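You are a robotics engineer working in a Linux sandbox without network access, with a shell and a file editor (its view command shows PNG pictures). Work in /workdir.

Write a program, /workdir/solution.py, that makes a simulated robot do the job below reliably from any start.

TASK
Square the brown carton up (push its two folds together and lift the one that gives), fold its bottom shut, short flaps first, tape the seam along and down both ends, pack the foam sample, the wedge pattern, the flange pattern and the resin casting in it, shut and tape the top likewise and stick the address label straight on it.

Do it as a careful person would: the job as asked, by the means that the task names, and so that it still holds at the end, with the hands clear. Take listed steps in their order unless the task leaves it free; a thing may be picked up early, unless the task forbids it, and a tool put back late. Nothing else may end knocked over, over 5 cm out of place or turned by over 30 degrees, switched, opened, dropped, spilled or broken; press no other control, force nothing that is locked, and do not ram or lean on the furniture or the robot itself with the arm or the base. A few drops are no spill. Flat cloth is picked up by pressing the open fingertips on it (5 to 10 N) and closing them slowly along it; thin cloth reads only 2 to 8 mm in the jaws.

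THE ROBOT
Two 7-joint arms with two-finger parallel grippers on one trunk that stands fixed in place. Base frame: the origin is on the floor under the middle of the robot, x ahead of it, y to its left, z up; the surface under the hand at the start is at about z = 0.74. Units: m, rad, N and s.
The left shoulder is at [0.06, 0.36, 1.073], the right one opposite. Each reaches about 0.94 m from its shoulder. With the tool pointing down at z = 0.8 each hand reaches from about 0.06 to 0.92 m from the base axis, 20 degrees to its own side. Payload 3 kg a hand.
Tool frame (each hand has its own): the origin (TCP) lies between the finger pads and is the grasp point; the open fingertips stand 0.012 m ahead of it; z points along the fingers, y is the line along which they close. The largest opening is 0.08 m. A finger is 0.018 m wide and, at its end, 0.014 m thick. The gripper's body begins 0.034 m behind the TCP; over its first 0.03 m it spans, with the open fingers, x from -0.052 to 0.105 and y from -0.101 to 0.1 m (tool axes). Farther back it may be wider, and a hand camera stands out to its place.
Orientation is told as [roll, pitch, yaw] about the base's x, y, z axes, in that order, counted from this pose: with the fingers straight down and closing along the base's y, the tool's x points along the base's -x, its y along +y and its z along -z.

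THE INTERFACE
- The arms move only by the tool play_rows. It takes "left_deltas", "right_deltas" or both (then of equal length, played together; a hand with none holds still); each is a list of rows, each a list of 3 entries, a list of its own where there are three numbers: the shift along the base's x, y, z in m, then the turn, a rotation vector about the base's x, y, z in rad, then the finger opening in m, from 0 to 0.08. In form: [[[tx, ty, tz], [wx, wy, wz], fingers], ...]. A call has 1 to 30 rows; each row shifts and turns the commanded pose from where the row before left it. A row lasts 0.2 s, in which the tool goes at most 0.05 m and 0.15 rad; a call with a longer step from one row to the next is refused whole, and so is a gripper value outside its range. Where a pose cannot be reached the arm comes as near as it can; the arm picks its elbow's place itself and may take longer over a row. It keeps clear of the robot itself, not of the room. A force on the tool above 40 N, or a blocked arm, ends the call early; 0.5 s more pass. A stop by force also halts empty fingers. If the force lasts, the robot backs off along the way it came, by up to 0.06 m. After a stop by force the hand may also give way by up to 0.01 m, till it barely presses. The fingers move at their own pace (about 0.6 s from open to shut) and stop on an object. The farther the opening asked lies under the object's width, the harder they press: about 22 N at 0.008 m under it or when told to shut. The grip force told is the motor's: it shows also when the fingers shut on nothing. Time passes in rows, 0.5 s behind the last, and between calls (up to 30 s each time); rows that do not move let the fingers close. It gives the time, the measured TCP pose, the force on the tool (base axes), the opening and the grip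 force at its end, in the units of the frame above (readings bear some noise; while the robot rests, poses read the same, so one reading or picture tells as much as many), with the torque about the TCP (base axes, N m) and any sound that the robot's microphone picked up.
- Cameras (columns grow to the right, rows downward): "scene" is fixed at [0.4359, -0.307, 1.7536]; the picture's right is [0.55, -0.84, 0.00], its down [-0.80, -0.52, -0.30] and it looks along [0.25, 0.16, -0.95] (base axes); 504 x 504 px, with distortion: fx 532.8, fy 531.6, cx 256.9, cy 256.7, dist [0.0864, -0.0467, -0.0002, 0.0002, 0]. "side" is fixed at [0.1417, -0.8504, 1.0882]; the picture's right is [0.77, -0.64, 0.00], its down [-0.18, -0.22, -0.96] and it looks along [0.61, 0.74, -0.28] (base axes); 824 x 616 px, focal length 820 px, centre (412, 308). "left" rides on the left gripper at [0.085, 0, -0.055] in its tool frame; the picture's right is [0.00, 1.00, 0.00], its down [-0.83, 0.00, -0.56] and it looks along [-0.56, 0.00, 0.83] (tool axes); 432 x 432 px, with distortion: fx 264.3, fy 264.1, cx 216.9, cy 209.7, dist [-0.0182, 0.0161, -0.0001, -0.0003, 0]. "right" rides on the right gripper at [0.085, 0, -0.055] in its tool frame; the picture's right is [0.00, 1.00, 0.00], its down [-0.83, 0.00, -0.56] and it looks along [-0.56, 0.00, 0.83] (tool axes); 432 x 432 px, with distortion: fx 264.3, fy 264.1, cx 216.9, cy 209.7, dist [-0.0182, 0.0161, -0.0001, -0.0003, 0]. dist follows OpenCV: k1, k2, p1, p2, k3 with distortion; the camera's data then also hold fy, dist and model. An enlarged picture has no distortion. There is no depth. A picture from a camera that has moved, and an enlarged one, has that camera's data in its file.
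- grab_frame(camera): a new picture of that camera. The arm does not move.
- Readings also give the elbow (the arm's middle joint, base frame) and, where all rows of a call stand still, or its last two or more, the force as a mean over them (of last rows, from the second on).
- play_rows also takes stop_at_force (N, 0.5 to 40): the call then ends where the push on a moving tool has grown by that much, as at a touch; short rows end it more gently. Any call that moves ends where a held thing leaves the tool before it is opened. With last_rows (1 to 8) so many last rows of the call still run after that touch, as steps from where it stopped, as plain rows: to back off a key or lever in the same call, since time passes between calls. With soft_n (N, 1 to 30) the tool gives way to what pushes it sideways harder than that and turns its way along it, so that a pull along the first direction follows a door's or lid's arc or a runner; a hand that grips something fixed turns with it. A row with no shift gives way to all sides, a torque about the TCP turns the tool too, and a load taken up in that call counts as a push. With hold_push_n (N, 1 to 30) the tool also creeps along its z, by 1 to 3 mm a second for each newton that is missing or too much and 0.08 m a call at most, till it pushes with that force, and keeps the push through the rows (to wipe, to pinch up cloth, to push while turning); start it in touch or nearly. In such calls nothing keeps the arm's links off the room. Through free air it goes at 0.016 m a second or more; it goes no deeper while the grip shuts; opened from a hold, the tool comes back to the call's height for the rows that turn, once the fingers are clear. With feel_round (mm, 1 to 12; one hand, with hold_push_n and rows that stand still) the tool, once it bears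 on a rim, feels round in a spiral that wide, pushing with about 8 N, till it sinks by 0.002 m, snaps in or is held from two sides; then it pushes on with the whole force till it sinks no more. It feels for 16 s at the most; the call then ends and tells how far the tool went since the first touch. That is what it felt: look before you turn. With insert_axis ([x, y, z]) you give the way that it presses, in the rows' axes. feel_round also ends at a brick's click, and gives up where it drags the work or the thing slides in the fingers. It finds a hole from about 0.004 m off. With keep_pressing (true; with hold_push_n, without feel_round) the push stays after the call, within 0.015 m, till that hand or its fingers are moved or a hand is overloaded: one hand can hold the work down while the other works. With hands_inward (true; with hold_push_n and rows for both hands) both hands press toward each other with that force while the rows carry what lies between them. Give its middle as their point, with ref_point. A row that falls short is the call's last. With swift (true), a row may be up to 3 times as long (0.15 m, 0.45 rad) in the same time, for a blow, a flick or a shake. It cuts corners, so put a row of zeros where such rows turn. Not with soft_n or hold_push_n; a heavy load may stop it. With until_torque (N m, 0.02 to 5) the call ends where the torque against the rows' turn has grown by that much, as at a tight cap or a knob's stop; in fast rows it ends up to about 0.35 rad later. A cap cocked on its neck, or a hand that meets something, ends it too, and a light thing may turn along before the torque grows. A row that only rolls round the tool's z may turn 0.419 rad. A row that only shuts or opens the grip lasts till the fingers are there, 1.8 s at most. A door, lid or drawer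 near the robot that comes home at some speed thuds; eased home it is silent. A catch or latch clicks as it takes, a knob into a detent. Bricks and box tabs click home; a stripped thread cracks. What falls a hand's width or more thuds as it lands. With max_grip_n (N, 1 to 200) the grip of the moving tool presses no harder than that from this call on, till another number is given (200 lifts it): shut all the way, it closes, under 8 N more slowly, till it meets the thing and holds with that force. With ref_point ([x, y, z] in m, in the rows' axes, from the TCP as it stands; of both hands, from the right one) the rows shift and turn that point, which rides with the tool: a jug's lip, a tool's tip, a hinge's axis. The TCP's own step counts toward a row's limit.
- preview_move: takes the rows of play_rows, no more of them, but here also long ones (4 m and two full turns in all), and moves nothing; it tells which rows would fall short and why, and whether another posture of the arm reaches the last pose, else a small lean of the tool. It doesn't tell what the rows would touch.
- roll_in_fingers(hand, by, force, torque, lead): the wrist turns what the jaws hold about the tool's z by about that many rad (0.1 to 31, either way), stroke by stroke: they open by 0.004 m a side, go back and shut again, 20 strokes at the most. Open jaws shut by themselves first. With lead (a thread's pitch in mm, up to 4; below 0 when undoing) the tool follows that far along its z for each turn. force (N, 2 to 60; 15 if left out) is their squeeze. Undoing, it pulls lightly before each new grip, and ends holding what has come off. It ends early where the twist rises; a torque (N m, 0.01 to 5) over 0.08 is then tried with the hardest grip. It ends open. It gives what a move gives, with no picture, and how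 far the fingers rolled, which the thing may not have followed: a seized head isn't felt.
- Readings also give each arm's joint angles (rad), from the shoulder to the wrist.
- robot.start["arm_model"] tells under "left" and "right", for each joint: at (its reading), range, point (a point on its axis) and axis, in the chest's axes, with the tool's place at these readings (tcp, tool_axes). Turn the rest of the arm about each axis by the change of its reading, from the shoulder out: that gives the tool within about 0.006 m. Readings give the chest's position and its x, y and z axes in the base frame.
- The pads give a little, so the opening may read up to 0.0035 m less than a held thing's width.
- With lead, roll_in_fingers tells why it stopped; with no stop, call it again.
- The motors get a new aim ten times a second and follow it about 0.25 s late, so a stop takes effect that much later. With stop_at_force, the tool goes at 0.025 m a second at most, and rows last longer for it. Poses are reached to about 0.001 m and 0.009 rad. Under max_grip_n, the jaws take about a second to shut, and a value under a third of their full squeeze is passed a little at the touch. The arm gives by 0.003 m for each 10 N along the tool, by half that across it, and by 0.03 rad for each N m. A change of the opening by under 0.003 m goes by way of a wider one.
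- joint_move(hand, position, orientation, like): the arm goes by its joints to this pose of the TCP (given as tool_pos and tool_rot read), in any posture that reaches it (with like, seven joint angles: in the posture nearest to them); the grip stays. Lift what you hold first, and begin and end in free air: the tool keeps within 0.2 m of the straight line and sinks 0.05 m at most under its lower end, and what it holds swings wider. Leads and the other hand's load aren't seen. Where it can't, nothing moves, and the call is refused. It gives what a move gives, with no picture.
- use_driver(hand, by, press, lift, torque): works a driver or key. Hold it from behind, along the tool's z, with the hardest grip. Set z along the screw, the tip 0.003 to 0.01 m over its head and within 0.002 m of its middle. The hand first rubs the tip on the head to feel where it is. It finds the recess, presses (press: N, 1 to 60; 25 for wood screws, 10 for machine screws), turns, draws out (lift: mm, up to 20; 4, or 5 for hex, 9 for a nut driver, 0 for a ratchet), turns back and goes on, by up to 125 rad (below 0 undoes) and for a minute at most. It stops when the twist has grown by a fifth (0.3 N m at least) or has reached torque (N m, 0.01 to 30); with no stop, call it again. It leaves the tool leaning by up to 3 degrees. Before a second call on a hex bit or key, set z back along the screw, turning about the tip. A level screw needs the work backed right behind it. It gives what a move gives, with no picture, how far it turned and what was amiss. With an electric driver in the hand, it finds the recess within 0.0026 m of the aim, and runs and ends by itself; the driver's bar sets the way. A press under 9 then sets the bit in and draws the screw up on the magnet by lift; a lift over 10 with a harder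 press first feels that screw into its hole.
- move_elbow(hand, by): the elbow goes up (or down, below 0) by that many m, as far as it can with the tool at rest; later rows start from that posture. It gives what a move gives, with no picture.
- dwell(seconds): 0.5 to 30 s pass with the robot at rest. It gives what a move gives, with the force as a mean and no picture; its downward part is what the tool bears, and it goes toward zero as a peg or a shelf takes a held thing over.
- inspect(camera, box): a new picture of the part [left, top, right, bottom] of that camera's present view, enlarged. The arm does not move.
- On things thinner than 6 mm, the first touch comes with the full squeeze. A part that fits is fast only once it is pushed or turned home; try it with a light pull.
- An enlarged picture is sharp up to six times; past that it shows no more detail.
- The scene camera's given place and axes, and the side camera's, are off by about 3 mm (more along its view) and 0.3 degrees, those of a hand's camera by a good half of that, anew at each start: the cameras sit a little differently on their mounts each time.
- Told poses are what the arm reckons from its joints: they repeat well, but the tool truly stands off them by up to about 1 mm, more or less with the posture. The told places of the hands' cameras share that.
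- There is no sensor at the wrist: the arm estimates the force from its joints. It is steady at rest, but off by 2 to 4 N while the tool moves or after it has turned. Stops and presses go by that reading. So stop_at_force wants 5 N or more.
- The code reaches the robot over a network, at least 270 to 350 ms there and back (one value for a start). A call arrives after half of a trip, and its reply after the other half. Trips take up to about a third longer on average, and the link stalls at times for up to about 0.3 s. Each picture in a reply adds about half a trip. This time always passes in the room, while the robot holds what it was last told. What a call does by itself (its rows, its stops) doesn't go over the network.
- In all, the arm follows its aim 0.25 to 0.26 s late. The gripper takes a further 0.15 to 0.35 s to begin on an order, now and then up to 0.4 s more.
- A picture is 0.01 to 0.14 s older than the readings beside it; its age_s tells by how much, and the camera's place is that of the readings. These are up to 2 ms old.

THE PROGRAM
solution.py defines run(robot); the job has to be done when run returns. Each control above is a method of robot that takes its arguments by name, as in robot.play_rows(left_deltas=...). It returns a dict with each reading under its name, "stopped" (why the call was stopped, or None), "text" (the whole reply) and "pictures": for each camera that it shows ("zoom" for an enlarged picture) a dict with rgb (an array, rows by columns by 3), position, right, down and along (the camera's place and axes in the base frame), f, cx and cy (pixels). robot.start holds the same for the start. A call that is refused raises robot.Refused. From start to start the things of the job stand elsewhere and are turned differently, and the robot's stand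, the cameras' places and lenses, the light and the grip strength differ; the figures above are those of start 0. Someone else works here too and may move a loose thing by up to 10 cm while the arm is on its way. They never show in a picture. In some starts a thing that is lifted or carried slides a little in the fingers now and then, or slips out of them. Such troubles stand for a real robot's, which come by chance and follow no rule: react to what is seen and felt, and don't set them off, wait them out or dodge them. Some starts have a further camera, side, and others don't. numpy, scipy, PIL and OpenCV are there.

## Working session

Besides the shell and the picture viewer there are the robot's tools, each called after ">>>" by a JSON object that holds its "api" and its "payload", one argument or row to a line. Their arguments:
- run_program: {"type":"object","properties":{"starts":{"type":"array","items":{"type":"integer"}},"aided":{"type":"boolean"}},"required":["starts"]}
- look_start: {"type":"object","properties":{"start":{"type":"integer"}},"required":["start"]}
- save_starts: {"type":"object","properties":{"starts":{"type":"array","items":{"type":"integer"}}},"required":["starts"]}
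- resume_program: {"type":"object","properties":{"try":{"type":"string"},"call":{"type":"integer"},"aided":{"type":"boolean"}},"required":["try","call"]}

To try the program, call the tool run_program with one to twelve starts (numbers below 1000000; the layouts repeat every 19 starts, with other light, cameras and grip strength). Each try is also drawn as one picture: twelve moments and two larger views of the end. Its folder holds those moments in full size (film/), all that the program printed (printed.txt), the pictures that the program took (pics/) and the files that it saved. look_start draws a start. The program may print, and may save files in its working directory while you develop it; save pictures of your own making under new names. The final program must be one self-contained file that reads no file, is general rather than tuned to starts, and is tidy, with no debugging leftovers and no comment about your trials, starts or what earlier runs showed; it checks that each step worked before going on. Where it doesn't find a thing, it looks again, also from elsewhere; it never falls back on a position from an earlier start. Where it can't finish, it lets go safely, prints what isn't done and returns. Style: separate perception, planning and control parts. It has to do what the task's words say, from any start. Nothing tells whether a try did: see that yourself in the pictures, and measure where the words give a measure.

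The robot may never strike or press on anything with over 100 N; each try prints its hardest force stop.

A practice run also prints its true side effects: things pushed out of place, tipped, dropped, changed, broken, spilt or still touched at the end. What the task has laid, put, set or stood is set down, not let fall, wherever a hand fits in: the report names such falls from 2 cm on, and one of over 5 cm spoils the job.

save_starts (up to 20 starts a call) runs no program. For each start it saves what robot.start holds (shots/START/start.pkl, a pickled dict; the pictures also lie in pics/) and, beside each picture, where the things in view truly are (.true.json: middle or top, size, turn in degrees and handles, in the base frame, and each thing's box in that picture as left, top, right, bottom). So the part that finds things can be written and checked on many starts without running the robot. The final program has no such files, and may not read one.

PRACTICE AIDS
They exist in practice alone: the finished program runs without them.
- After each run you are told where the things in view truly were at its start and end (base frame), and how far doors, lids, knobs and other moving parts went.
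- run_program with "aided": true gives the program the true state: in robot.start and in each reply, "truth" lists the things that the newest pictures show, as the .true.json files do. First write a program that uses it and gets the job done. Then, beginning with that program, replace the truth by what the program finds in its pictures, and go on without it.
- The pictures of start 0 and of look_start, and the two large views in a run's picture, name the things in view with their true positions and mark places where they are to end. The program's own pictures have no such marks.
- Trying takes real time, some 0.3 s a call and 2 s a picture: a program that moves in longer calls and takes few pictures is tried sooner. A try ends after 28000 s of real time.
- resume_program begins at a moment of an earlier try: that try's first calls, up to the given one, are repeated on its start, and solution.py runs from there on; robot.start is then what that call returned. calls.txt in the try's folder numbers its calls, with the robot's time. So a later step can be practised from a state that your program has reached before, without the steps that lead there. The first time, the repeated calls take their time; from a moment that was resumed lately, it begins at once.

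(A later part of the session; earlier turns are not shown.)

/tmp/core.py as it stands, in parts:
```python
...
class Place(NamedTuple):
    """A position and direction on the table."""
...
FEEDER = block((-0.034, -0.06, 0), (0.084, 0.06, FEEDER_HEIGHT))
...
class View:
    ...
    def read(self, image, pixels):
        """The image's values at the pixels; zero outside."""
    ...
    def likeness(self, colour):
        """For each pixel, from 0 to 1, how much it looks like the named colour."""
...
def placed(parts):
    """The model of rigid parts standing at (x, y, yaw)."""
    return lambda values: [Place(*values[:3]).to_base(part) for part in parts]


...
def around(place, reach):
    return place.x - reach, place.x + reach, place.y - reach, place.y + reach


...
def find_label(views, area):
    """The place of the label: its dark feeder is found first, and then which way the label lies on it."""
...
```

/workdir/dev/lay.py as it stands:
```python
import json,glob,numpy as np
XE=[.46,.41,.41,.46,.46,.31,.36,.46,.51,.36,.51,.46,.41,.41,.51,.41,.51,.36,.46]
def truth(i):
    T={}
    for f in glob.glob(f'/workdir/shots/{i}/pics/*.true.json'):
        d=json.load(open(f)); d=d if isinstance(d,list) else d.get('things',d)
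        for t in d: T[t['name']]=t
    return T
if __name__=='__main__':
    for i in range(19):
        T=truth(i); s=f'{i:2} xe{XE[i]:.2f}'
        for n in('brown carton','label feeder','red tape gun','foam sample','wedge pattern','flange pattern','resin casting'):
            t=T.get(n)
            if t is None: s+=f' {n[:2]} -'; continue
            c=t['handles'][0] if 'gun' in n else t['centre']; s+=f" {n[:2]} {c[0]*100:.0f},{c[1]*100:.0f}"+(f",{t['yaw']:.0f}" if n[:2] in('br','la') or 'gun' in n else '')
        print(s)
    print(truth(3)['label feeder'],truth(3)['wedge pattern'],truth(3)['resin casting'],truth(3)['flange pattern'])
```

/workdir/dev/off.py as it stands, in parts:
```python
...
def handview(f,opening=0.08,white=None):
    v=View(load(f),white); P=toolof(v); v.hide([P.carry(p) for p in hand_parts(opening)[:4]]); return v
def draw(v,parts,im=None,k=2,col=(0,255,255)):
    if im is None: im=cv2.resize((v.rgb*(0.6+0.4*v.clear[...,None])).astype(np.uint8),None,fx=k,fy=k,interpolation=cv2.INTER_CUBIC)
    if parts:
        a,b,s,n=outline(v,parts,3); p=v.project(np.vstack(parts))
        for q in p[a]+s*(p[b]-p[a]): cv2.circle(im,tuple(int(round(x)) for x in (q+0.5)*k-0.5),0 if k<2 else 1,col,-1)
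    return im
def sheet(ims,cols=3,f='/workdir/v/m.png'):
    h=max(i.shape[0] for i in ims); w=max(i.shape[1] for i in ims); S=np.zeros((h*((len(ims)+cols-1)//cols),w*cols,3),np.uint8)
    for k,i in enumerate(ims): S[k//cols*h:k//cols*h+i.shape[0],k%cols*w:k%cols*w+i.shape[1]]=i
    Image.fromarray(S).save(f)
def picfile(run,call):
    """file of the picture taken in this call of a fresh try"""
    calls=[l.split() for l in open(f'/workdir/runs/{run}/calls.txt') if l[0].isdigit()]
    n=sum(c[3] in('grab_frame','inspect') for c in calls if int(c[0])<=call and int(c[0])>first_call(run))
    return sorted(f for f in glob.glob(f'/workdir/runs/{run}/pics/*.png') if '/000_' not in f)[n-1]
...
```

```bash
cd /workdir && cat src/2_perception.py; cat dev/hook.py; cat build.sh; cat dev/ed.py
```

```text
# ======================================================================
# Perception: colours, outlines and model fitting
# ======================================================================

# Hue, its tolerance and the least strength, against the table as white.
COLOURS = {"card": (34, 14, 0.18), "tape": (37, 12, 0.57), "gun": (17, 32, 0.52),
           "red": (0, 17, 0.30), "yellow": (54, 11, 0.36), "green": (172, 22, 0.17),
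           "blue": (-146, 22, 0.30)}
NEAR = 0.3                       # in pictures from nearer than this, more pixels of error are allowed


def ramp(value, width):
    return np.clip(0.5 + value / width, 0, 1).astype(np.float32)


class View:
    """One picture with its camera."""

    def __init__(self, picture, white=None):
        self.position = np.array(picture["position"], float)
        self.axes = np.array([picture[key] for key in ("right", "down", "along")], float)
        self.focal = vec(picture["f"], picture.get("fy", picture["f"]))
        self.centre = vec(picture["cx"], picture["cy"]) - 0.5
        self.radial = picture.get("dist", (0, 0))[:2]
        self.rgb = cv2.GaussianBlur(np.asarray(picture["rgb"], np.float32), (0, 0), 0.6)
        self.clear = np.ones(self.rgb.shape[:2], np.float32)
        self.white = self.table_colour() if white is None else white
        self.maps = {}

    def project(self, points):
        local = (np.asarray(points) - self.position) @ self.axes.T
        flat = np.clip(local[..., :2] / np.maximum(local[..., 2:], 1e-3), -9, 9)
        square = np.minimum((flat ** 2).sum(-1, keepdims=True), 1.4)
        return self.centre + self.focal * flat * (
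            1 + self.radial[0] * square + self.radial[1] * square ** 2)

    def read(self, image, pixels):
        """The image's values at the pixels; zero outside."""
        pixels = np.asarray(pixels, np.float32)
        flat = pixels.reshape(-1, 2)
        padded = np.zeros((len(flat) // 1024 * 1024 + 1024, 2), np.float32)
        padded[:len(flat)] = flat
        values = cv2.remap(image, padded.reshape(-1, 1024, 2), None, cv2.INTER_LINEAR)
        values = values.reshape(len(padded), -1)[:len(flat)]
        return values.reshape(pixels.shape[:-1] + image.shape[2:])

    def hide(self, parts, margin=3):
        """Leave out of account what these parts cover."""
        for part in parts:
            if ((part - self.position) @ self.axes[2]).min() < 0.01:
                continue
            hull = cv2.convexHull(np.round(self.project(part)).astype(np.int32))
            cv2.fillConvexPoly(self.clear, hull, 0)
            cv2.polylines(self.clear, [hull], True, 0, 2 * margin)

    def table_colour(self):
        """The colour of the bright, least tinted ground in front of the robot."""
        ground = np.mgrid[0.3:0.9:0.01, -0.7:0.3:0.01, TABLE:TABLE + 0.5].reshape(3, -1).T
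        colours = self.read(self.rgb, self.project(ground))
        colours = colours[colours.min(1) > 15]
        if len(colours) < 100:
            colours = self.rgb.reshape(-1, 3) + 1
        colours = colours[colours.sum(1) >= np.percentile(colours.sum(1), 40)]
        warmth = np.log(colours[:, 0] / colours[:, 2])
        return np.median(colours[warmth < np.percentile(warmth, 15) + 0.2], axis=0)

    def map(self, name):
        """Each pixel's hue, strength of colour or light."""
        if not self.maps:
            level = self.rgb / self.white
            red, green, blue = np.moveaxis(np.log(level + 0.04), -1, 0)
            a, b = red - (green + blue) / 2, (green - blue) * 0.866
            self.maps = {"hue": np.degrees(np.arctan2(b, a)).astype(np.float32),
                         "strength": np.hypot(a, b).astype(np.float32),
                         "light": level.mean(-1).astype(np.float32)}
        return self.maps[name]

    def likeness(self, colour):
        """For each pixel, from 0 to 1, how much it looks like the named colour."""
        if colour not in self.maps:
            hue, strength, light = (self.map(name) for name in ("hue", "strength", "light"))
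            if colour == "pale":
                self.maps[colour] = ramp(light - 0.58, 0.2) * ramp(0.22 - strength, 0.1)
            elif colour == "dark":
                self.maps[colour] = ramp(0.55 - light, 0.2) * ramp(0.45 - strength, 0.1)
            else:
                middle, tolerance, least = COLOURS[colour]
                self.maps[colour] = (ramp(tolerance - np.abs(wrap(hue - middle)), tolerance / 2)
                                     * ramp(strength - least, least) * ramp(light - 0.07, 0.06))
        return self.maps[colour]

    def find_edges(self, colour, pixels, normals, reach):
        """How far along each normal the colour ends, and whether it does."""
        steps = np.arange(-reach - 3, reach + 3.01, 0.5)
        lines = pixels[:, None] + normals[:, None] * steps[:, None]
        profile = self.read(self.likeness(colour), lines) * 1.0
        usable = self.read(self.clear, lines) > 0.99
        total = np.cumsum(profile, axis=1)
        middle = np.arange(6, len(steps) - 6)
        fall = (total[:, middle - 1] - total[:, middle - 6]
                - total[:, middle + 5] + total[:, middle]) / 5
        fall *= usable[:, middle - 5] & usable[:, middle + 5]
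        best = (fall * (1 - 0.35 * np.abs(steps[middle]) / reach)).argmax(1)
        rows = np.arange(len(pixels))
        window = self.read(self.rgb, lines[rows[:, None], middle[best, None] + np.arange(-5, 6)])
        change = np.einsum("nkc,nc->nk", np.diff(window, axis=1), window[:, -1] - window[:, 0])
        weight = np.maximum(change, 0) ** 2 + 1e-6
        fine = weight @ (np.arange(-4.5, 5) / 2) / weight.sum(1)
        return steps[middle[best]] + fine, fall[rows, best] > 0.35


def outline(view, parts, spacing=5.0):
    """Points on the visible outline of convex parts: two corners, a share and a normal each."""
    pixels = view.project(np.vstack(parts))
    starts = np.cumsum([0] + [len(part) for part in parts])
    hulls, found = [], []
    for start, stop in zip(starts, starts[1:]):
        ring = start + cv2.convexHull(pixels[start:stop].astype(np.float32),
                                      returnPoints=False).ravel()
        edges = pixels[np.roll(ring, -1)] - pixels[ring]
        lengths = np.linalg.norm(edges, axis=1) + 1e-9
        normals = np.column_stack([edges[:, 1], -edges[:, 0]]) / lengths[:, None]
        hulls.append((normals, (normals * pixels[ring]).sum(1)))
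        marks = np.arange(spacing / 2, min(lengths.sum(), 4000), spacing)
        ends = np.cumsum(lengths)
        edge = np.searchsorted(ends, marks)
        found.append((ring[edge], np.roll(ring, -1)[edge],
                      1 - (ends[edge] - marks) / lengths[edge], normals[edge]))
    first, second, share, normals = (np.concatenate(column) for column in zip(*found))
    spots = pixels[first] + share[:, None] * (pixels[second] - pixels[first])
    keep = ((view.read(view.clear, spots + 3 * normals) > 0.99)
            & (view.read(view.clear, spots - 3 * normals) > 0.99))
    for planes, offsets in hulls:
        for gap in (0.7, 3.0):
            keep &= ((spots + gap * normals) @ planes.T - offsets).max(1) > 0
    return first[keep], second[keep], share[keep, None], normals[keep]


class Fit(NamedTuple):
    values: np.ndarray
    score: float                 # share of the visible outline that was matched
    count: int                   # number of visible outline points


def fit(views, colour, model, guess, spread, reaches=(14, 9, 6, 4, 3, 3), spacing=5.0):
    """Move a model, a function from values to convex parts, onto the colour's outline."""
    guess, spread = np.array(guess, float), np.array(spread, float)
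    values, score, count = guess, 0.0, 0
    for reach in reaches:
        parts = model(values)
        clouds = np.array([np.vstack(parts)] + [np.vstack(model(values + step))
                                                for step in np.diag(spread * 0.01)])
        slopes, errors, count = [], [], 0
        for view in views:
            zoom = np.clip(NEAR / np.linalg.norm(clouds[0].mean(0) - view.position), 1, 2.5)
            first, second, share, normals = outline(view, parts, spacing * zoom)
            if not len(first):
                continue
            pixels = view.project(clouds)
            spots = pixels[:, first] + share * (pixels[:, second] - pixels[:, first])
            offsets, seen = view.find_edges(colour, spots[0], normals, round(reach * zoom))
            slopes.append((((spots[1:] - spots[0]) * normals).sum(-1).T / 0.01)[seen] / zoom)
            errors.append(offsets[seen] / zoom)
            count += len(first)
        if sum(map(len, errors)) < 6:
            return Fit(values, 0.0, count)
        slopes, errors = np.vstack(slopes), np.concatenate(errors)
        step = np.zeros(len(values))
        for width in (reach, reach / 2, reach / 3, reach / 4):
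            weighted = slopes.T / (1 + ((errors - slopes @ step) / width) ** 2)
            step = np.linalg.solve(weighted @ slopes + 4 * np.eye(len(step)),
                                   weighted @ errors - 4 * (values - guess) / spread)
        values = values + step * spread
        score = np.sum(np.abs(errors - slopes @ step) < max(1.6, spacing / 2)) / count
    return Fit(values, score, count)


def placed(parts):
    """The model of rigid parts standing at (x, y, yaw)."""
    return lambda values: [Place(*values[:3]).to_base(part) for part in parts]


def evidence(views, colour, points):
    """From -1 to 1, whether the views show the colour at the points; 0 where unseen."""
    total, weight = 0.0, 0.0
    for view in views:
        pixels = view.project(points)
        clear = view.read(view.clear, pixels)
        total = total + clear * (2 * view.read(view.likeness(colour), pixels) - 1)
        weight = weight + clear
    return total / np.maximum(weight, 1)


def inner_points(parts, count):
    """Points spread through the parts, out to their corners."""
    rng = np.random.default_rng(0)
    sizes = vec(*[np.prod(np.sort(np.ptp(part, axis=0))[1:]) for part in parts])
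    return np.vstack([rng.dirichlet(np.full(len(part), 1.6 / len(part)), share) @ part
                      for part, share in zip(parts, np.ceil(count * sizes / sizes.sum()).astype(int))])


def search(views, marks, area, yaws, step, keep=3):
    """The most likely places in the area (x0, x1, y0, y1) for points of given colours."""
    grid = np.mgrid[area[0]:area[1]:step, area[2]:area[3]:step, TABLE:TABLE + 0.5].reshape(3, -1).T
    total = sum(len(points) for _, points in marks)
    found = []
    for yaw in yaws:
        turned = [(colour, points @ spin(Z, yaw).T) for colour, points in marks]
        colour, points = turned[0]
        sample = points[::max(1, len(points) // 8)]
        spots = grid[evidence(views, colour, grid[:, None] + sample).mean(1) > -0.2]
        if len(spots):
            scores = sum(evidence(views, colour, spots[:, None] + points).sum(1)
                         for colour, points in turned) / total
            found += [(scores[i], Place(*spots[i, :2], yaw)) for i in np.argsort(-scores)[:40]]
    best = []
    for score, place in sorted(found, reverse=True):
        if len(best) < keep and score > 0.1 and not any(place.near(other, 0.04, 40) for other in best):
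            best.append(place)
    return best


def around(place, reach):
    return place.x - reach, place.x + reach, place.y - reach, place.y + reach


def best_fit(views, colour, model, guesses, spread, least, **options):
    """The best of the fits from several guesses, or None where none is good."""
    fits = [fit(views, colour, model, guess, spread, **options) for guess in guesses]
    fits = [f for f in fits if f.score >= least and f.count >= 12]
    return max(fits, key=lambda f: f.score, default=None)


# ---------------- development hook ----------------
import sys, os, json, pickle, time, traceback
np.set_printoptions(precision=3, suppress=True, linewidth=200)
_LOG = open("log.txt", "a", buffering=1)
_D = {"calls": 0, "truth": {}, "time": 0.0, "pic": 0}
STOP_AT = 99
SUBST = True


def log(*a):
    print("[%d %.0f]" % (_D["calls"], _D["time"]), *a, file=_LOG)


def where():
    f = sys._getframe(); n = []
    while f:
        if f.f_code.co_name not in ("run", "attempt", "<lambda>", "play", "move", "try_play", "call", "_play", "where", "_see", "send", "wrapped", "_attempt") and isinstance(f.f_locals.get("self"), (Job, Arms)):
            n.append(f.f_code.co_name)
        f = f.f_back
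    return "/".join(n[::-1])


def mm(v):
    return ",".join("%.0f" % (1000 * x) for x in v)


def pl(p):
    return "None" if p is None else "%.0f,%.0f,%.1f" % (p[0] * 1000, p[1] * 1000, p[2])


class Spy:
    def __init__(self, robot):
        self.r = robot; self.Refused = robot.Refused; self.start = robot.start; self.take(robot.start)

    def take(self, reply):
        _D["time"] = reply.get("time", _D["time"])
        for t in reply.get("truth") or []:
            _D["truth"][t["name"]] = dict(t, seen=_D["calls"])

    def __getattr__(self, name):
        def call(**kw):
            try:
                reply = getattr(self.r, name)(**kw)
            except self.Refused as e:
                log("REFUSED", name, str(e)[:200]); raise
            _D["calls"] += 1
            self.take(reply)
            tc = true_carton()
            if tc and _D.get("tc") and (tc[0].distance(_D["tc"]) > 0.006 or abs(wrap(tc[0].yaw - _D["tc"].yaw, 180)) > 2.5) and not re.search("carry|square_up|see_flaps$|bring_shut_carton$", where()):
                log("MOVED", where(), pl(_D["tc"]), "->", pl(tc[0]))
                _D["tc"] = None
            if tc and (not _D.get("tc") or re.search("carry|square_up|see_flaps$|bring_shut_carton$", where())):
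                _D["tc"] = tc[0]
            if name == "preview_move":
                log("PREVIEW", reply["text"][:300].replace("\n", " | "))
            if name == "move_elbow":
                log("ELBOW", np.round(reply["left_elbow"], 2))
            if name == "grab_frame":
                _D["pic"] += 1
            if name == "joint_move":
                log("JM", where(), kw["hand"], mm(kw["position"]), np.round(reply[kw["hand"] + "_joint angles"], 1), reply["stopped"])
            if name == "play_rows":
                s = ""
                for h in HANDS:
                    if h + "_deltas" in kw:
                        s += " %s%s F%s w%.0f q%s" % (h[0], mm(reply[h + "_tool_pos"]), ",".join("%.0f" % x for x in reply[h + "_ft_force"]), 1000 * reply[h + "_gripper_width"], ",".join("%.1f" % x for x in reply[h + "_joint angles"]))
                        n = len(kw[h + "_deltas"])
                heard = re.findall(r"heard:(.*)", reply["text"])
                short = re.findall(r"[^\n]*short by[^\n]*", reply["text"])
                if short:
                    open("short.txt", "a").write(reply["text"] + "\n")
                    short = [re.sub(r"hand out of reach.*?\(", "", short[0])]
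                log(" ", where(), n, s, *heard, *(["STOP", reply["stopped"]] if reply["stopped"] else []), *(["SHORT", short[0][:200]] if short else []))
            return reply
        return call


def true_carton():
    T = _D["truth"]
    if "brown carton" not in T or "brown carton inside" not in T:
        return None
    walls = sorted([t for n, t in T.items() if n.endswith(" wall")], key=lambda t: -t["seen"])
    if not walls:
        return None
    F = vec(*T["brown carton"]["centre"]); up = -unit(walls[0]["axis"]); a = heading(T["brown carton"]["yaw"])
    a = unit(a - up * (a @ up)); w = np.cross(a, up)
    th = walls[0]["now"] if "back" not in walls[0]["name"] else 180 - walls[0]["now"]
    if th < 78 and w[2] > 0.9:
        return Place(F[0], F[1], T["brown carton"]["yaw"]), 0.0, th, None
    if w @ (vec(*T["brown carton inside"]["top"]) - F) < 0:
        a, w = -a, -w
    c = F + w * (0.00175 + 0.08 * sin(th)) + a * 0.08 * cos(th)
    place = Place(c[0], c[1], wrap(bearing(a) + 90, 180) - 90)
    flaps = [np.nan] * 4
    for n, t in T.items():
        if n.endswith("flap") and t["pivot"][2] > c[2] + 0.03 and abs(up[2]) > 0.9 and t["seen"] > _D["calls"] - 3:
            q = place.to_local(t["pivot"])
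            flaps[int(q[0] > 0) if abs(q[0]) > 0.06 else 2 + int(q[1] > 0)] = t["now"]
    return place, c[2] - TABLE, th, vec(*flaps)


def true_place(name):
    t = _D["truth"].get(name)
    if t is None or t["seen"] < _D["calls"] - 6:
        return None
    if "gun" in name:
        return Place(*t["handles"][0][:2], t["yaw"])
    return Place(*t["centre"][:2], t["yaw"] + 90 * ("label" in name))


def diff(a, b, period=360):
    return "-" if a is None or b is None else "d%.1f,%.1f,%.1f" % (1000 * (a.x - b.x), 1000 * (a.y - b.y), wrap(a.yaw - b.yaw, period))


_see_carton = Job.see_carton


def _see(self, height, *stages):
    t0 = time.process_time()
    try:
        r = _see_carton(self, height, *stages)
    except Trouble:
        tc = true_carton(); log("SEE FAIL", tc and (pl(tc[0]), tc[1:])); raise
    tc = true_carton()
    log("SEE", where(), pl(self.carton), "stage", r[0], np.round(r[1]), "score %.2f" % _D.get("score", 0), *((diff(self.carton, tc[0]), "h%.0f a%.0f" % (1000 * tc[1], tc[2]), tc[3] if tc[3] is None else np.round(tc[3])) if tc else ()), "cpu%.1f" % (time.process_time() - t0))
    return r


Job.see_carton = _see


def watch(name, show):
    fn = globals()[name]

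    def wrapped(*a, **k):
        t0 = time.process_time()
        r = fn(*a, **k)
        try:
            out = show(r, *a, **k)
            if isinstance(out, list):
                log("SUBST", name); r = out[1]; out = out[0]
            if out is not None:
                log(name.upper(), out, "cpu%.1f" % (time.process_time() - t0))
        except Exception:
            log("hook error", name, traceback.format_exc()[-300:])
        return r
    globals()[name] = wrapped


def s_place(true_name):
    def show(r, *a, **k):
        t = true_place(true_name); text = pl(r) + " " + diff(r, t)
        if SUBST and t and (r is None or r.distance(t) > 0.02 or abs(wrap(r.yaw - t.yaw)) > 10):
            return [text + " true " + pl(t), t]
        return text
    return show


def s_gun(r, *a, **k):
    return "%s %s %s" % (pl(r and r.place), diff(r and r.place, true_place("red tape gun")), r and "side %d %.2f" % (r.state, r.score))


def s_item(r, views, item, near=None, area=None):
    name = [n for n in ITEMS if ITEMS[n].colour == item.colour][0]; t = true_place(name)
    return "%s %s %s %s" % (name.split()[0], pl(r and r.place), diff(r and r.place, t, 360 if "wedge" in name else 180), r and round(r.score, 2))


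def s_flat(r, *a, **k):
    t = true_carton()
    return "%s %s %s" % (pl(r and r.place), diff(r and r.place, t and t[0]), r and round(r.score, 2))


def s_locate(r, views, colour, *a, **k):
    if colour == "card" and r:
        _D["score"] = r.score if _D.get("score_at") != _D["calls"] else max(r.score, _D["score"]); _D["score_at"] = _D["calls"]


def s_handle(r, view, tool, *a, **k):
    t = _D["truth"].get("red tape gun"); s = "None" if r is None else "%.1f %s" % (r[0], mm(r[1:]))
    if t and t["seen"] >= _D["calls"] - 1:
        d = tool.R.T @ (vec(*t["centre"]) - vec(*t["handles"][0]))
        s += " true slip %.1f handle at %s" % (np.degrees(np.arctan2(d[2], -d[0])), mm(tool.R.T @ (vec(*t["handles"][0]) - tool.p)))
    return s


def s_label(r, view, tool):
    t = _D["truth"].get("address label")
    if r is None:
        return "None"
    return "middle %s yaw %.1f" % (mm(tool.carry(r.p)), bearing(tool.R @ r.R[:, 0])) + (" true %s %s" % (mm(t["centre"]), t["yaw"] + 90) if t else "")


def plain(x):
    if isinstance(x, tuple) and hasattr(x, "_fields"):
        return {"@": type(x).__name__, "v": [plain(v) for v in x]}
    if isinstance(x, dict):
        return {k: plain(v) for k, v in x.items()}
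    if isinstance(x, (list, tuple)):
        return type(x)(plain(v) for v in x)
    return x


def rich(x):
    if isinstance(x, dict) and "@" in x:
        r = globals()[x["@"]](*[rich(v) for v in x["v"]])
        if x["@"] == "Item":
            return next((i for i in ITEMS.values() if i.colour == r.colour and np.allclose(i.hi, r.hi)), r)
        return r
    if isinstance(x, dict):
        return {k: rich(v) for k, v in x.items()}
    if isinstance(x, (list, tuple)):
        return type(x)(rich(v) for v in x)
    return x


def things_line():
    tc = true_carton(); out = []
    for n in ITEMS:
        t = _D["truth"].get(n)
        if t and tc:
            out.append("%s %s y%.0f t%.0f" % (n[:2], mm(tc[0].to_local(t["centre"])), wrap(t["yaw"] - tc[0].yaw), t["tilt"]))
    return " | ".join(out)


def run(robot):
    for name, show in dict(find_gun=s_gun, find_gun_on_edge=s_gun, plan_gun_flip=lambda r, *a: pl(r[0]), plan_pull=lambda r, *a: r[0] + mm(r[1][3].p) + " " + mm(r[1][4].p), find_label=s_place("address label"), find_item=s_item, find_flat_carton=s_flat, locate=s_locate,
                           handle_seen=s_handle, label_seen=s_label, gun_seen=lambda r, *a: str(r), tape_cover=lambda r, *a: str(np.round(r, 3)),
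                           find_table=lambda r, *a: mm(r[:2]) + " " + pl(r[2]), packed_span=lambda r, *a: str(r and mm(r)) + " " + things_line(), find_stuck_label=lambda r, *a: str(r),
                           plan_layout=lambda r, *a: " ".join(map(pl, r[:3])) + " " + str(r[3]), plan_parking=lambda r, *a: pl(r), plan_drag=lambda r, *a: pl(r[0]), plan_gun_shift=lambda r, *a: pl(r[0]), shows_carton=lambda r, *a: None if r else "False", plan_labelling=lambda r, *a: pl(r)).items():
        if name in globals():
            watch(name, show)
    spy = Spy(robot); job = Job(spy); first = 0
    number = int(re.search(r"start(\d+)", os.getcwd()).group(1))
    if robot.start["time"] > 0:
        path = json.load(open("/workdir/dev/resume.json"))[str(number)]
        state = rich(pickle.load(open(path, "rb"))); first = state.pop("step"); _D["calls"] = state.pop("calls"); job.arms.aim = state.pop("aim")
        job.__dict__.update(state)
    steps = job.steps(); names = [n for n, _ in steps]
    job.steps = lambda: steps[first:STOP_AT]
    _attempt_ = job.attempt; _let_go = job.let_go

    def _attempt(name, step):
        k = names.index(name); log("STEP", k, name)
        pickle.dump(plain(dict({a: v for a, v in job.__dict__.items() if a != "arms" and not callable(v)}, step=k, calls=_D["calls"], aim=job.arms.aim)), open("ck%d.pkl" % k, "wb"))
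        return _attempt_(name, step)

    def let_go():
        log("TROUBLE", str(sys.exc_info()[1])[:200])
        for cam in ("side", "scene"):
            try:
                spy.grab_frame(camera=cam)
            except robot.Refused:
                pass
        _let_go()
    job.attempt, job.let_go = _attempt, let_go
    try:
        if "main" in globals():
            main(job, number)
        else:
            job.run()
        if STOP_AT < len(steps):
            _attempt(names[STOP_AT], lambda: None)
    except Exception:
        log("CRASH", traceback.format_exc()[-700:])
    log("END", things_line())
#!/bin/bash
# build.sh [dev [extra.py]]
cd /workdir
cat src/1_geometry.py src/2_perception.py src/2b_finders.py src/3_planning.py src/3b_layout.py src/4_control.py src/5_job.py > /tmp/core.py
if [ "$1" = dev ]; then cat /tmp/core.py dev/hook.py $2 > solution.py; elif [ "$1" = final ]; then cp /tmp/core.py solution.py; fi
python3 -m py_compile /tmp/core.py solution.py
G='/workdir/src/1_geometry.py'; V='/workdir/src/2_perception.py'; F='/workdir/src/2b_finders.py'; P='/workdir/src/3_planning.py'; L='/workdir/src/3b_layout.py'; C='/workdir/src/4_control.py'; J='/workdir/src/5_job.py'; H='/workdir/dev/hook.py'
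def sub(f,a,b,n=1):
    s=open(f).read(); assert s.count(a)>=1,(f,a); open(f,'w').write(s.replace(a,b) if n==0 else s.replace(a,b,n))
def span(f,a,b,new):
    """replace from the start of a to the start of b (b None = end of file)"""
    s=open(f).read(); i=s.index(a); j=len(s) if b is None else s.index(b,i+1); open(f,'w').write(s[:i]+new+s[j:])
```

```bash
cd /workdir && cat src/3b_layout.py; ls runs | tail -30; cat sm.sh; cat dev/off.py
```

```text
# ======================================================================
# Planning: places and grasps that keep clear of the other things
# ======================================================================

def skin(parts, spacing=0.012):
    """Points on the bounding blocks of the parts."""
    clouds = []
    for part in parts:
        lo, hi = part.min(0), part.max(0)
        grid = np.stack(np.meshgrid(*[np.linspace(a, b, int((b - a) / spacing) + 2)
                                      for a, b in zip(lo, hi)]), -1).reshape(-1, 3)
        clouds.append(grid[((grid == lo) | (grid == hi)).any(1)])
    return np.vstack(clouds)


@functools.lru_cache(maxsize=None)
def hand_skin(opening=0.05):
    return skin(hand_parts(opening))


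def underside(*clouds):
    """The lowest point over each square centimetre."""
    points = np.vstack(clouds)
    points = points[np.argsort(points[:, 2])]
    cells = np.round(points[:, :2] / 0.01).astype(int) @ (1000, 1)
    return points[np.unique(cells, return_index=True)[1]]


def swept(stroke):
    return underside(*[pose.carry(hand_skin()) for pair in stroke for pose in pair if pose])


def clearance(points, boxes):
    return min(box.gap(points) for box in boxes)


def board_boxes(table):
    """The instruction board, which leans back, as a flight of steps."""
    if table.board is None:
        return []
    steps = on_board(*[(0, up) for up in np.arange(0, BOARD_HEIGHT + 0.01, 0.03)])
    return [Box(table.board, vec(low[0], -BOARD_HALF_WIDTH, -1), vec(steps[-1, 0] + 0.02, BOARD_HALF_WIDTH, high[2]))
            for low, high in zip(steps, steps[1:])]


def carton_box(place, flare=0.045):
    """The standing carton, with its long flaps bent outward by so much."""
    return [Box(place, vec(-END, -SIDE - flare, -1), vec(END, SIDE + flare, SHUT + STILTS))]


FLAT_SKIN = skin([np.vstack(lying_carton(2))])
GUN_SKIN = skin(GUN_PARTS + [GUN_ROLL * (1, -1, 1)], 0.02)       # on either side


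def roomiest(places, cloud, boxes, liked):
    """The place nearest to the liked one at which the cloud keeps clear."""
    def worth(place):
        return (min(clearance(place.to_base(cloud), boxes), 0.02) - 0.08 * place.distance(liked)
                - 0.0002 * abs(place.yaw - liked.yaw))
    return max(places, key=worth)


def places_within(xs, ys, yaws, least_x):
    """Places on a grid, none nearer than least_x."""
    return [Place(x, y, yaw) for x in sorted({max(x, least_x) for x in np.arange(*xs, 0.015)})
            for y in np.arange(*ys, 0.015) for yaw in yaws]


class Layout(NamedTuple):
    """Where the carton is squared, turned over and worked on, and the room that this takes."""
    squaring: Place
    turning: Place
    work: Place
    cramped: bool                # the hands have no room to begin or end a turn at the work place
    room: np.ndarray


def work_yaw(place):
    """The right wrist can hold the tape gun only at some angle to the line from its shoulder."""
    return min(-107, bearing(place.origin - SHOULDERS["right"]) - 131)


def plan_layout(table, boxes):
    stand, lay, upright = map(carrying_strokes, (STAND_UP, LAY_DOWN, SET_UPRIGHT))
    lying = skin([block((-END, -STILTS, 0), (END, STILTS, 0.01))])
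    nominal = Place(0.58, -0.12, -107)

    squaring_room = underside(FLAT_SKIN, swept(sum(squaring_strokes(), [])),
                              swept(sum(stand, [])) + X * 0.03)
    turning_room = underside(lying, swept(sum(lay + upright, [])))
    clamping_room = swept(stand[2] + lay[0])
    early_room = underside(lying * (1, SIDE / STILTS, 1),
                           swept(sum(carrying_strokes(SHIFT), []) + flaring_stroke()
                                 + long_flap_stroke(nominal, STILTS, 0, 0)))
    late_room = swept(short_flap_stroke(SHUT, 120) + long_flap_stroke(nominal, SHUT, -34, -28)
                      + sum(taping_strokes(2 * SHUT, gun_hold()), []))

    squaring = roomiest(places_within((0.485, 0.65), (-0.30, -0.18), (-85, -92, -99), table.front + 0.1),
                        squaring_room, boxes, Place(0.6, -0.24, -92))
    turning = roomiest(places_within((0.485, 0.61), (-0.315, -0.16), (-97,), table.front + 0.095),
                       turning_room, boxes, Place(0.57, -0.21, -97))
    options = [place._replace(yaw=work_yaw(place))
               for place in places_within((0.565, 0.611), (-0.135, -0.1), (0,), table.front + 0.095)]
    work = roomiest([place for place in options if far_flap_lean(place, SHUT, -28) < 0.55] or options,
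                    underside(early_room, late_room), boxes, nominal)
    cramped = clearance(work.to_base(clamping_room), boxes) < 0.012
    room = underside(squaring.to_base(squaring_room), turning.to_base(turning_room),
                     work.to_base(early_room if cramped else np.vstack([early_room, clamping_room])))
    return Layout(squaring, turning, work, cramped, room)


def plan_drag(start, goal, boxes):
    """Base frame: where the next drag toward the goal ends, and its stroke."""
    turn = wrap(goal.yaw - start.yaw)
    shares = np.ceil(abs(turn) / 50 + 1e-6)
    yaw = wrap(start.yaw + turn / shares)
    middle = goal.to_base(X * FLAT_MIDDLE) - heading(yaw) * FLAT_MIDDLE
    shifts = (0,) if shares == 1 else (0, -0.03, 0.03)
    ends = [Place(middle[0] + dx, middle[1] + dy, yaw) for dx in shifts for dy in shifts]

    def on_the_way(end):
        way = [start.toward(end, share).to_base(FLAT_SKIN) for share in np.linspace(0.2, 1, 5)]
        return min(clearance(np.vstack(way), boxes), 0.01)

    def worth(end, radius, skew):
        stroke = drag_stroke(start, end, radius, skew)
        stretched = max(stretch(hand, pose) for pair in stroke for hand, pose in zip(HANDS, pair))
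        return (on_the_way(end) + min(clearance(swept(stroke[::3]), boxes), 0.01) - max(stretched - REACH, 0)
                + 0.02 * radius - 0.00005 * abs(skew))

    ends = sorted(ends, key=on_the_way, reverse=True)[:4]
    best = max(itertools.product(ends, (0.165, 0.14, 0.115), (0, 20, -20)), key=lambda option: worth(*option))
    return best[0], drag_stroke(start, *best)


def plan_labelling(table, boxes, label, work):
    """A place for the shut carton that leaves the left hand room to take the label."""
    picking = swept(sum(label_pick_stroke(label), []))
    cloud = swept([pressing_on_top(2 * SHUT)] + labelling_stroke(label_hold()))

    def leaves_room(place):
        return Box(place, vec(-END, -SIDE, -1), vec(END, SIDE, 2 * SHUT)).gap(picking) > 0.02

    if leaves_room(work):
        return work
    options = places_within((0.5, 0.61), (-0.33, -0.14), (-100,), table.front + 0.1)
    return roomiest(list(filter(leaves_room, options)) or options, cloud, boxes, work)


class Grasp(NamedTuple):
    hand: str
    pose: Pose                   # in the item's frame
    held: Pose                   # the same once the item has settled between the pads
    room: float


def hand_room(hand, pose, boxes):
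    """The clearance of a hand that comes down to this pose; below all else if it is out of reach."""
    if not (reachable(hand, pose) and reachable(hand, pose.up(0.2))):
        return -1.0
    return clearance(pose.carry(hand_skin(pose.grip)), boxes)


def plan_grasp(item, place, boxes, hands, leans, rolls=(0,), shifts=(0,)):
    """The grasp from above with the most room; plain ones and earlier hands are preferred."""
    options = []
    for hand, lean, roll, shift, margin in itertools.product(hands, leans, rolls, shifts, (0.024, 0.014)):
        for turn in range(0, 360, 30 if item.round else 180):
            held = Pose(vec(item.grip_at + shift * item.slack, 0, item.grip_height(lean)),
                        tipped(heading(turn), lean, heading(turn)), min(item.width + margin, 0.08))
            pose = held._replace(p=held.p - Z * item.width / 3 * abs(sin(roll)),
                                 R=spin(heading(turn), roll) @ held.R)
            room = hand_room(hand, pose.at(place), boxes)
            yaw, middle = twist(hand, pose.at(place))
            liking = (min(room, 0.008) + 0.2 * margin - 0.002 * hands.index(hand) - 0.002 * abs(shift)
                      - 0.0001 * abs(lean) - 0.0004 * abs(roll)
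                      - 1e-5 * abs(yaw - middle + 90 * SIDES[hand]))
            options.append((liking, Grasp(hand, pose, held, room)))
    return max(options, key=lambda option: option[0])[1]


def gun_grasp(gun):
    return Pose(gun.origin, gun.axes, 0.05).holding(gun_hold())


def gun_room(gun, boxes):
    return hand_room("right", gun_grasp(gun), boxes)


def hoisting_room(gun, boxes, turns=(180, 0)):
    """The clearance and spare reach for hoisting the gun, with the hand at the best of these turns."""
    def room(pose):
        spare = REACH + 0.006 - stretch("right", pose)
        return min(clearance(pose.carry(hand_skin()), boxes), spare) if wrist_allows("right", pose) else -1.0

    return max(min(map(room, gun_hoist(gun, turn)[::10])) for turn in turns)


def plan_gun_shift(gun, home, boxes, room):
    """Base frame: poses that slide the gun by its handle toward its home, to where room(place, boxes) is enough."""
    handle = Item("red", [GUN_HANDLE], 0.0, 0.045)
    grasp = plan_grasp(handle, gun, boxes, ("right",), (0, 18, -18, 34, -34), (0, 12, -12, 22, -22), (0, 1, -1))
    ends = [gun.moved(dx, dy, turn) for dx in (-0.08, -0.04, 0, 0.04) for dy in (-0.08, -0.04, 0, 0.04)
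            for turn in (0, 20, -20, 40, -40)]

    def worth(end):
        return (min(room(end, boxes), hand_room("right", grasp.held.at(end), boxes),
                    clearance(end.to_base(GUN_SKIN), boxes), 0.02)
                - 0.03 * end.distance(home) - 0.00005 * abs(wrap(end.yaw - home.yaw)))

    end, start = max(ends, key=worth), grasp.pose.at(gun)
    return end, [start.up(0.15), start.up(0.04), start.slow(5), start.jaws(0.0).slow(5),
                 *[grasp.held.at(gun.toward(end, share)).jaws(0.0) for share in np.linspace(0.1, 1, 10)],
                 grasp.held.at(end).slow(4), grasp.held.at(end).up(0.15).slow(5)]


def plan_gun_flip(gun, table, boxes):
    """Base frame: poses that hoist the gun and lay it down on its other side, and where it then lies."""
    turn = 180 if hoisting_room(gun, boxes, (180,)) >= 0.006 else 0
    nose = gun.to_base(GUN_ROLLER)
    ends = [Place(*(vec(x, y, 0) - 0.1 * heading(yaw))[:2], yaw) for x in table.front + vec(0.1, 0.15, 0.2, 0.25)
            for y in (-0.48, -0.54, -0.6, -0.66) for yaw in range(-180, 180, 30)]

    def worth(end):
        body = end.to_base(GUN_SKIN)
        return (min(hoisting_room(end, boxes, (180 - turn,)), gun_room(end, boxes), clearance(body, boxes),
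                    0.3 * (body[:, 0].min() - table.front), 0.02)
                - 0.03 * np.linalg.norm(end.to_base(GUN_ROLLER) - nose))

    end = max(ends, key=worth)
    up, down = gun_hoist(gun, turn), gun_hoist(end, 180 - turn)[::-1]
    start, last = up[0].jaws(0.05), down[-1].jaws(0.05)
    return end, [start.up(0.2), start.up(0.04), start.slow(5), up[0].slow(7), *up[1:],
                 down[0].slow(20), down[0].slow(3), down[1].slow(3), *down[2:],
                 down[-1].slow(2), last.slow(4), last.up(0.2).slow(6)]


def plan_gun_tipping(gun, side):
    """Base frame: poses in which the fingertips brush up the roll and tip the gun off its edge, onto its plate."""
    x, _, z = gun_on_edge(side).carry(GUN_ROLL).mean(0)
    points = gun.to_base([vec(x, 0.016 * side, 0) + spin(X, -angle * side) @ vec(0, -0.053 * side, z + height)
                          for angle, height in zip(np.linspace(-6, 48, 10), np.linspace(0.025, 0.049, 10))])
    outward = unit((points[0] - SHOULDERS["right"]) * (1, 1, 0))
    for lean in (5, 15, 25, 35, 45):
        arc = [fingertip(point, tipped(outward, lean, outward), 0.0, (0, 0, 0.012)).slow(2) for point in points]
        if max(stretch("right", pose) for pose in arc) < REACH - 0.01:
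            break
    start = arc[0].shifted(-gun.axes @ Y * 0.008 * side)
    return [start.up(0.12), start.slow(5), *arc, arc[-1].up(0.12)]


def plan_pull(item, place, table, boxes):
    """Base frame: a hand, and poses in which it presses on a hemmed-in item and slides it into the open."""
    body = skin([np.vstack(item.parts)])

    def worth(end):
        way = np.vstack([place.toward(end, share).to_base(body) for share in (0.33, 0.67, 1)])
        return (min(plan_grasp(item, end, boxes, ("left",), (0, 12)).room, 0.012) - 0.05 * end.distance(place)
                + 3 * min(clearance(way, boxes), 0.003, way[:, 0].min() - table.front))

    def liking(option):
        hand, pose = option
        return (min(*(hand_room(hand, pose.at(spot), boxes) for spot in (place, end)), 0.012)
                - 0.005 * pose.R[2, 2] - 0.002 * HANDS.index(hand))

    end = max((place.moved(*distance * heading(way)[:2]) for distance in (0.03, 0.05, 0.08)
               for way in range(0, 360, 30)), key=worth)
    top = vec(item.grip_at, 0, item.hi[2] - 0.002)
    hand, pose = max(((hand, fingertip(top, tipped(heading(turn), lean, heading(turn)), 0.0))
                      for hand in HANDS for lean in (5, 20, 35) for turn in range(0, 360, 30)), key=liking)
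    start, last = pose.at(place), pose.at(end)
    return hand, [start.up(0.15), start.up(0.04), start.up(0.008).slow(3), start.slow(3), last.slow(8),
                  last.up(0.01).slow(2), last.up(0.12)]


def plan_parking(item, place, grasp, lean, table, boxes, later=(), room=None):
    """A free spot out of the room, from which the left hand can take the item once the later obstacles stand."""
    leftmost = table.left - 0.045 if grasp.hand == "left" else 0.17
    spots = [Place(x, y, yaw) for x in np.arange(table.front + 0.05, 0.82, 0.02)
             for y in np.arange(-0.06, leftmost, 0.02) for yaw in range(0, 360, 45)]
    spots.sort(key=lambda spot: spot.distance(place) + 0.0002 * abs(wrap(spot.yaw - place.yaw)))
    body = skin([np.vstack(item.parts)])
    for gap in (0.045, 0.03, 0.015):
        for spot in spots:
            if (clearance(spot.to_base(body), [*boxes, *later]) > gap
                    and spot.to_base(body)[:, 0].min() > table.front + 0.005
                    and (room is None or Box.about(spot, item.parts).gap(room) > 0.02)
                    and hand_room(grasp.hand, grasp.held.at(spot), boxes) > 0.005
                    and plan_grasp(item, spot, [*boxes, *later], ("left",), (lean,)).room > 0.005):
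                return spot
    return None
047_start2
047_start5
047_start6
047_start9
048_start13
048_start14
048_start18
048_start2
048_start3
048_start5
048_start7
048_start8
048_start9
049_start3
050_start3
051_start3
052_start19
052_start20
052_start21
052_start22
052_start24
052_start26
052_start27
052_start28
052_start29
052_start30
052_start31
052_start32
053_start21
054_start3
#!/bin/bash
# sm.sh run_prefix [pattern] : summary lines of logs
for d in /workdir/runs/$1*; do echo "== $(basename $d): $(grep STEP $d/log.txt | tail -1) / $(tail -1 $d/log.txt | cut -c1-12)"; grep -E "${2:-TROUBLE|CRASH|Error|SUBST|REFUSED|FAIL}" $d/log.txt | cut -c1-${3:-170} | head -${4:-6}; done
import sys,glob,json,time,pickle; sys.path.insert(0,'/workdir/dev')
exec(open('/tmp/core.py').read())
from lay import XE,truth
from PIL import Image
np.set_printoptions(precision=3,suppress=True,linewidth=170)
def load(f):
    f=f[:-4] if f.endswith('.png') else f
    c=json.load(open(f+'.json')); c['rgb']=np.array(Image.open(f+'.png').convert('RGB')); return c
def toolof(v):
    A=np.array([[0,1,0],[-0.829,0,-0.559],[-0.559,0,0.829]]); R=v.axes.T@A; return Pose(v.position-R@vec(0.085,0,-0.055),R)
def handview(f,opening=0.08,white=None):
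    v=View(load(f),white); P=toolof(v); v.hide([P.carry(p) for p in hand_parts(opening)[:4]]); return v
def draw(v,parts,im=None,k=2,col=(0,255,255)):
    if im is None: im=cv2.resize((v.rgb*(0.6+0.4*v.clear[...,None])).astype(np.uint8),None,fx=k,fy=k,interpolation=cv2.INTER_CUBIC)
    if parts:
        a,b,s,n=outline(v,parts,3); p=v.project(np.vstack(parts))
        for q in p[a]+s*(p[b]-p[a]): cv2.circle(im,tuple(int(round(x)) for x in (q+0.5)*k-0.5),0 if k<2 else 1,col,-1)
    return im
def sheet(ims,cols=3,f='/workdir/v/m.png'):
    h=max(i.shape[0] for i in ims); w=max(i.shape[1] for i in ims); S=np.zeros((h*((len(ims)+cols-1)//cols),w*cols,3),np.uint8)
    for k,i in enumerate(ims): S[k//cols*h:k//cols*h+i.shape[0],k%cols*w:k%cols*w+i.shape[1]]=i
    Image.fromarray(S).save(f)
def picfile(run,call):
    """file of the picture taken in this call of a fresh try"""
    calls=[l.split() for l in open(f'/workdir/runs/{run}/calls.txt') if l[0].isdigit()]
    n=sum(c[3] in('grab_frame','inspect') for c in calls if int(c[0])<=call and int(c[0])>first_call(run))
    return sorted(f for f in glob.glob(f'/workdir/runs/{run}/pics/*.png') if '/000_' not in f)[n-1]
def first_call(run):
    return int(open(f'/workdir/runs/{run}/log.txt').readline()[1:].split()[0])
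def sees(run,pat='SEE '):
    for l in open(f'/workdir/runs/{run}/log.txt'):
        if re.search(pat,l) and ' SEE ' in l and 'FAIL' not in l:
            w=l.split(); c=int(w[0][1:]); x,y,a=map(float,w[4].split(',')); yield c,Place(x/1000,y/1000,a),[handview(picfile(run,c-1)),handview(picfile(run,c))],l
```

```bash
cd /workdir && grep -n "FIND_LABEL\|STEP 14\|TROUBLE\|take_label.*JM\|PREVIEW" runs/052_start22/log.txt | cut -c1-220 | tail -30
```

```text
6:[6 7] FIND_LABEL 806,36,-0.1 d1.2,-3.5,-0.1 cpu1.0
116:[109 318] TROUBLE stopped in row 6 (right hand): the held thing left the tool; the commanded pose is now the measured one
241:[239 642] TROUBLE stopped in row 1 (right hand): the held thing left the tool; the commanded pose is now the measured one
282:[282 762] STEP 14 stick the label on
291:[292 782] PREVIEW every row is in reach
293:[294 784] FIND_LABEL None - cpu0.1
296:[300 792] FIND_LABEL 807,36,-0.2 d1.5,-3.6,-0.2 cpu1.0
298:[302 798] PREVIEW every row is in reach
300:[304 800] FIND_LABEL None - cpu0.1
303:[310 808] FIND_LABEL 807,37,-0.3 d1.6,-3.4,-0.3 cpu0.9
305:[312 814] PREVIEW every row is in reach
307:[314 815] FIND_LABEL None - cpu0.1
310:[320 824] FIND_LABEL 806,36,-0.1 d1.4,-3.5,-0.1 cpu0.9
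312:[322 829] PREVIEW every row is in reach
314:[324 831] FIND_LABEL None - cpu0.1
317:[330 840] FIND_LABEL 807,37,-0.2 d2.0,-3.3,-0.2 cpu0.9
318:[330 840] TROUBLE can't see the label on its feeder
323:[337 850] PREVIEW every row is in reach
325:[339 852] FIND_LABEL 804,41,-0.4 d-0.6,0.8,-0.4 cpu0.1
```

```bash
cd /workdir && ./build.sh && cat > /tmp/t.py <<'E'
exec(open('/workdir/dev/off.py').read())
run='052_start22'
ims=[]
for c in (294,304,339):
    f=picfile(run,c); v=handview(f); print(f, v.white)
    lab=Place(0.806,0.040,-0.2)
    ims.append(draw(v,placed([FEEDER])(lab)))
    ims.append(cv2.resize((np.dstack([v.likeness('dark'),v.likeness('pale'),v.likeness('pale')])*255).astype(np.uint8),None,fx=2,fy=2))
    print(find_label([v],around(lab,0.12)))
sheet([cv2.resize(i,None,fx=0.6,fy=0.6) for i in ims],2)
E
python3 /tmp/t.py
```

```text
/workdir/runs/052_start22/pics/338_left.png [165.557 165.38  161.582]
Place(x=np.float64(0.8027608022004467), y=np.float64(0.04201917023960094), yaw=np.float64(-0.23166587595269966))
/workdir/runs/052_start22/pics/349_left.png [159.043 158.823 155.8  ]
Place(x=np.float64(0.8028705848322548), y=np.float64(0.04186059474680214), yaw=np.float64(-0.20478703507445806))
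/workdir/runs/052_start22/pics/384_left.png [188.294 187.958 183.528]
Place(x=np.float64(0.8043666374671675), y=np.float64(0.0408120730719903), yaw=np.float64(-0.4225968832255552))
```

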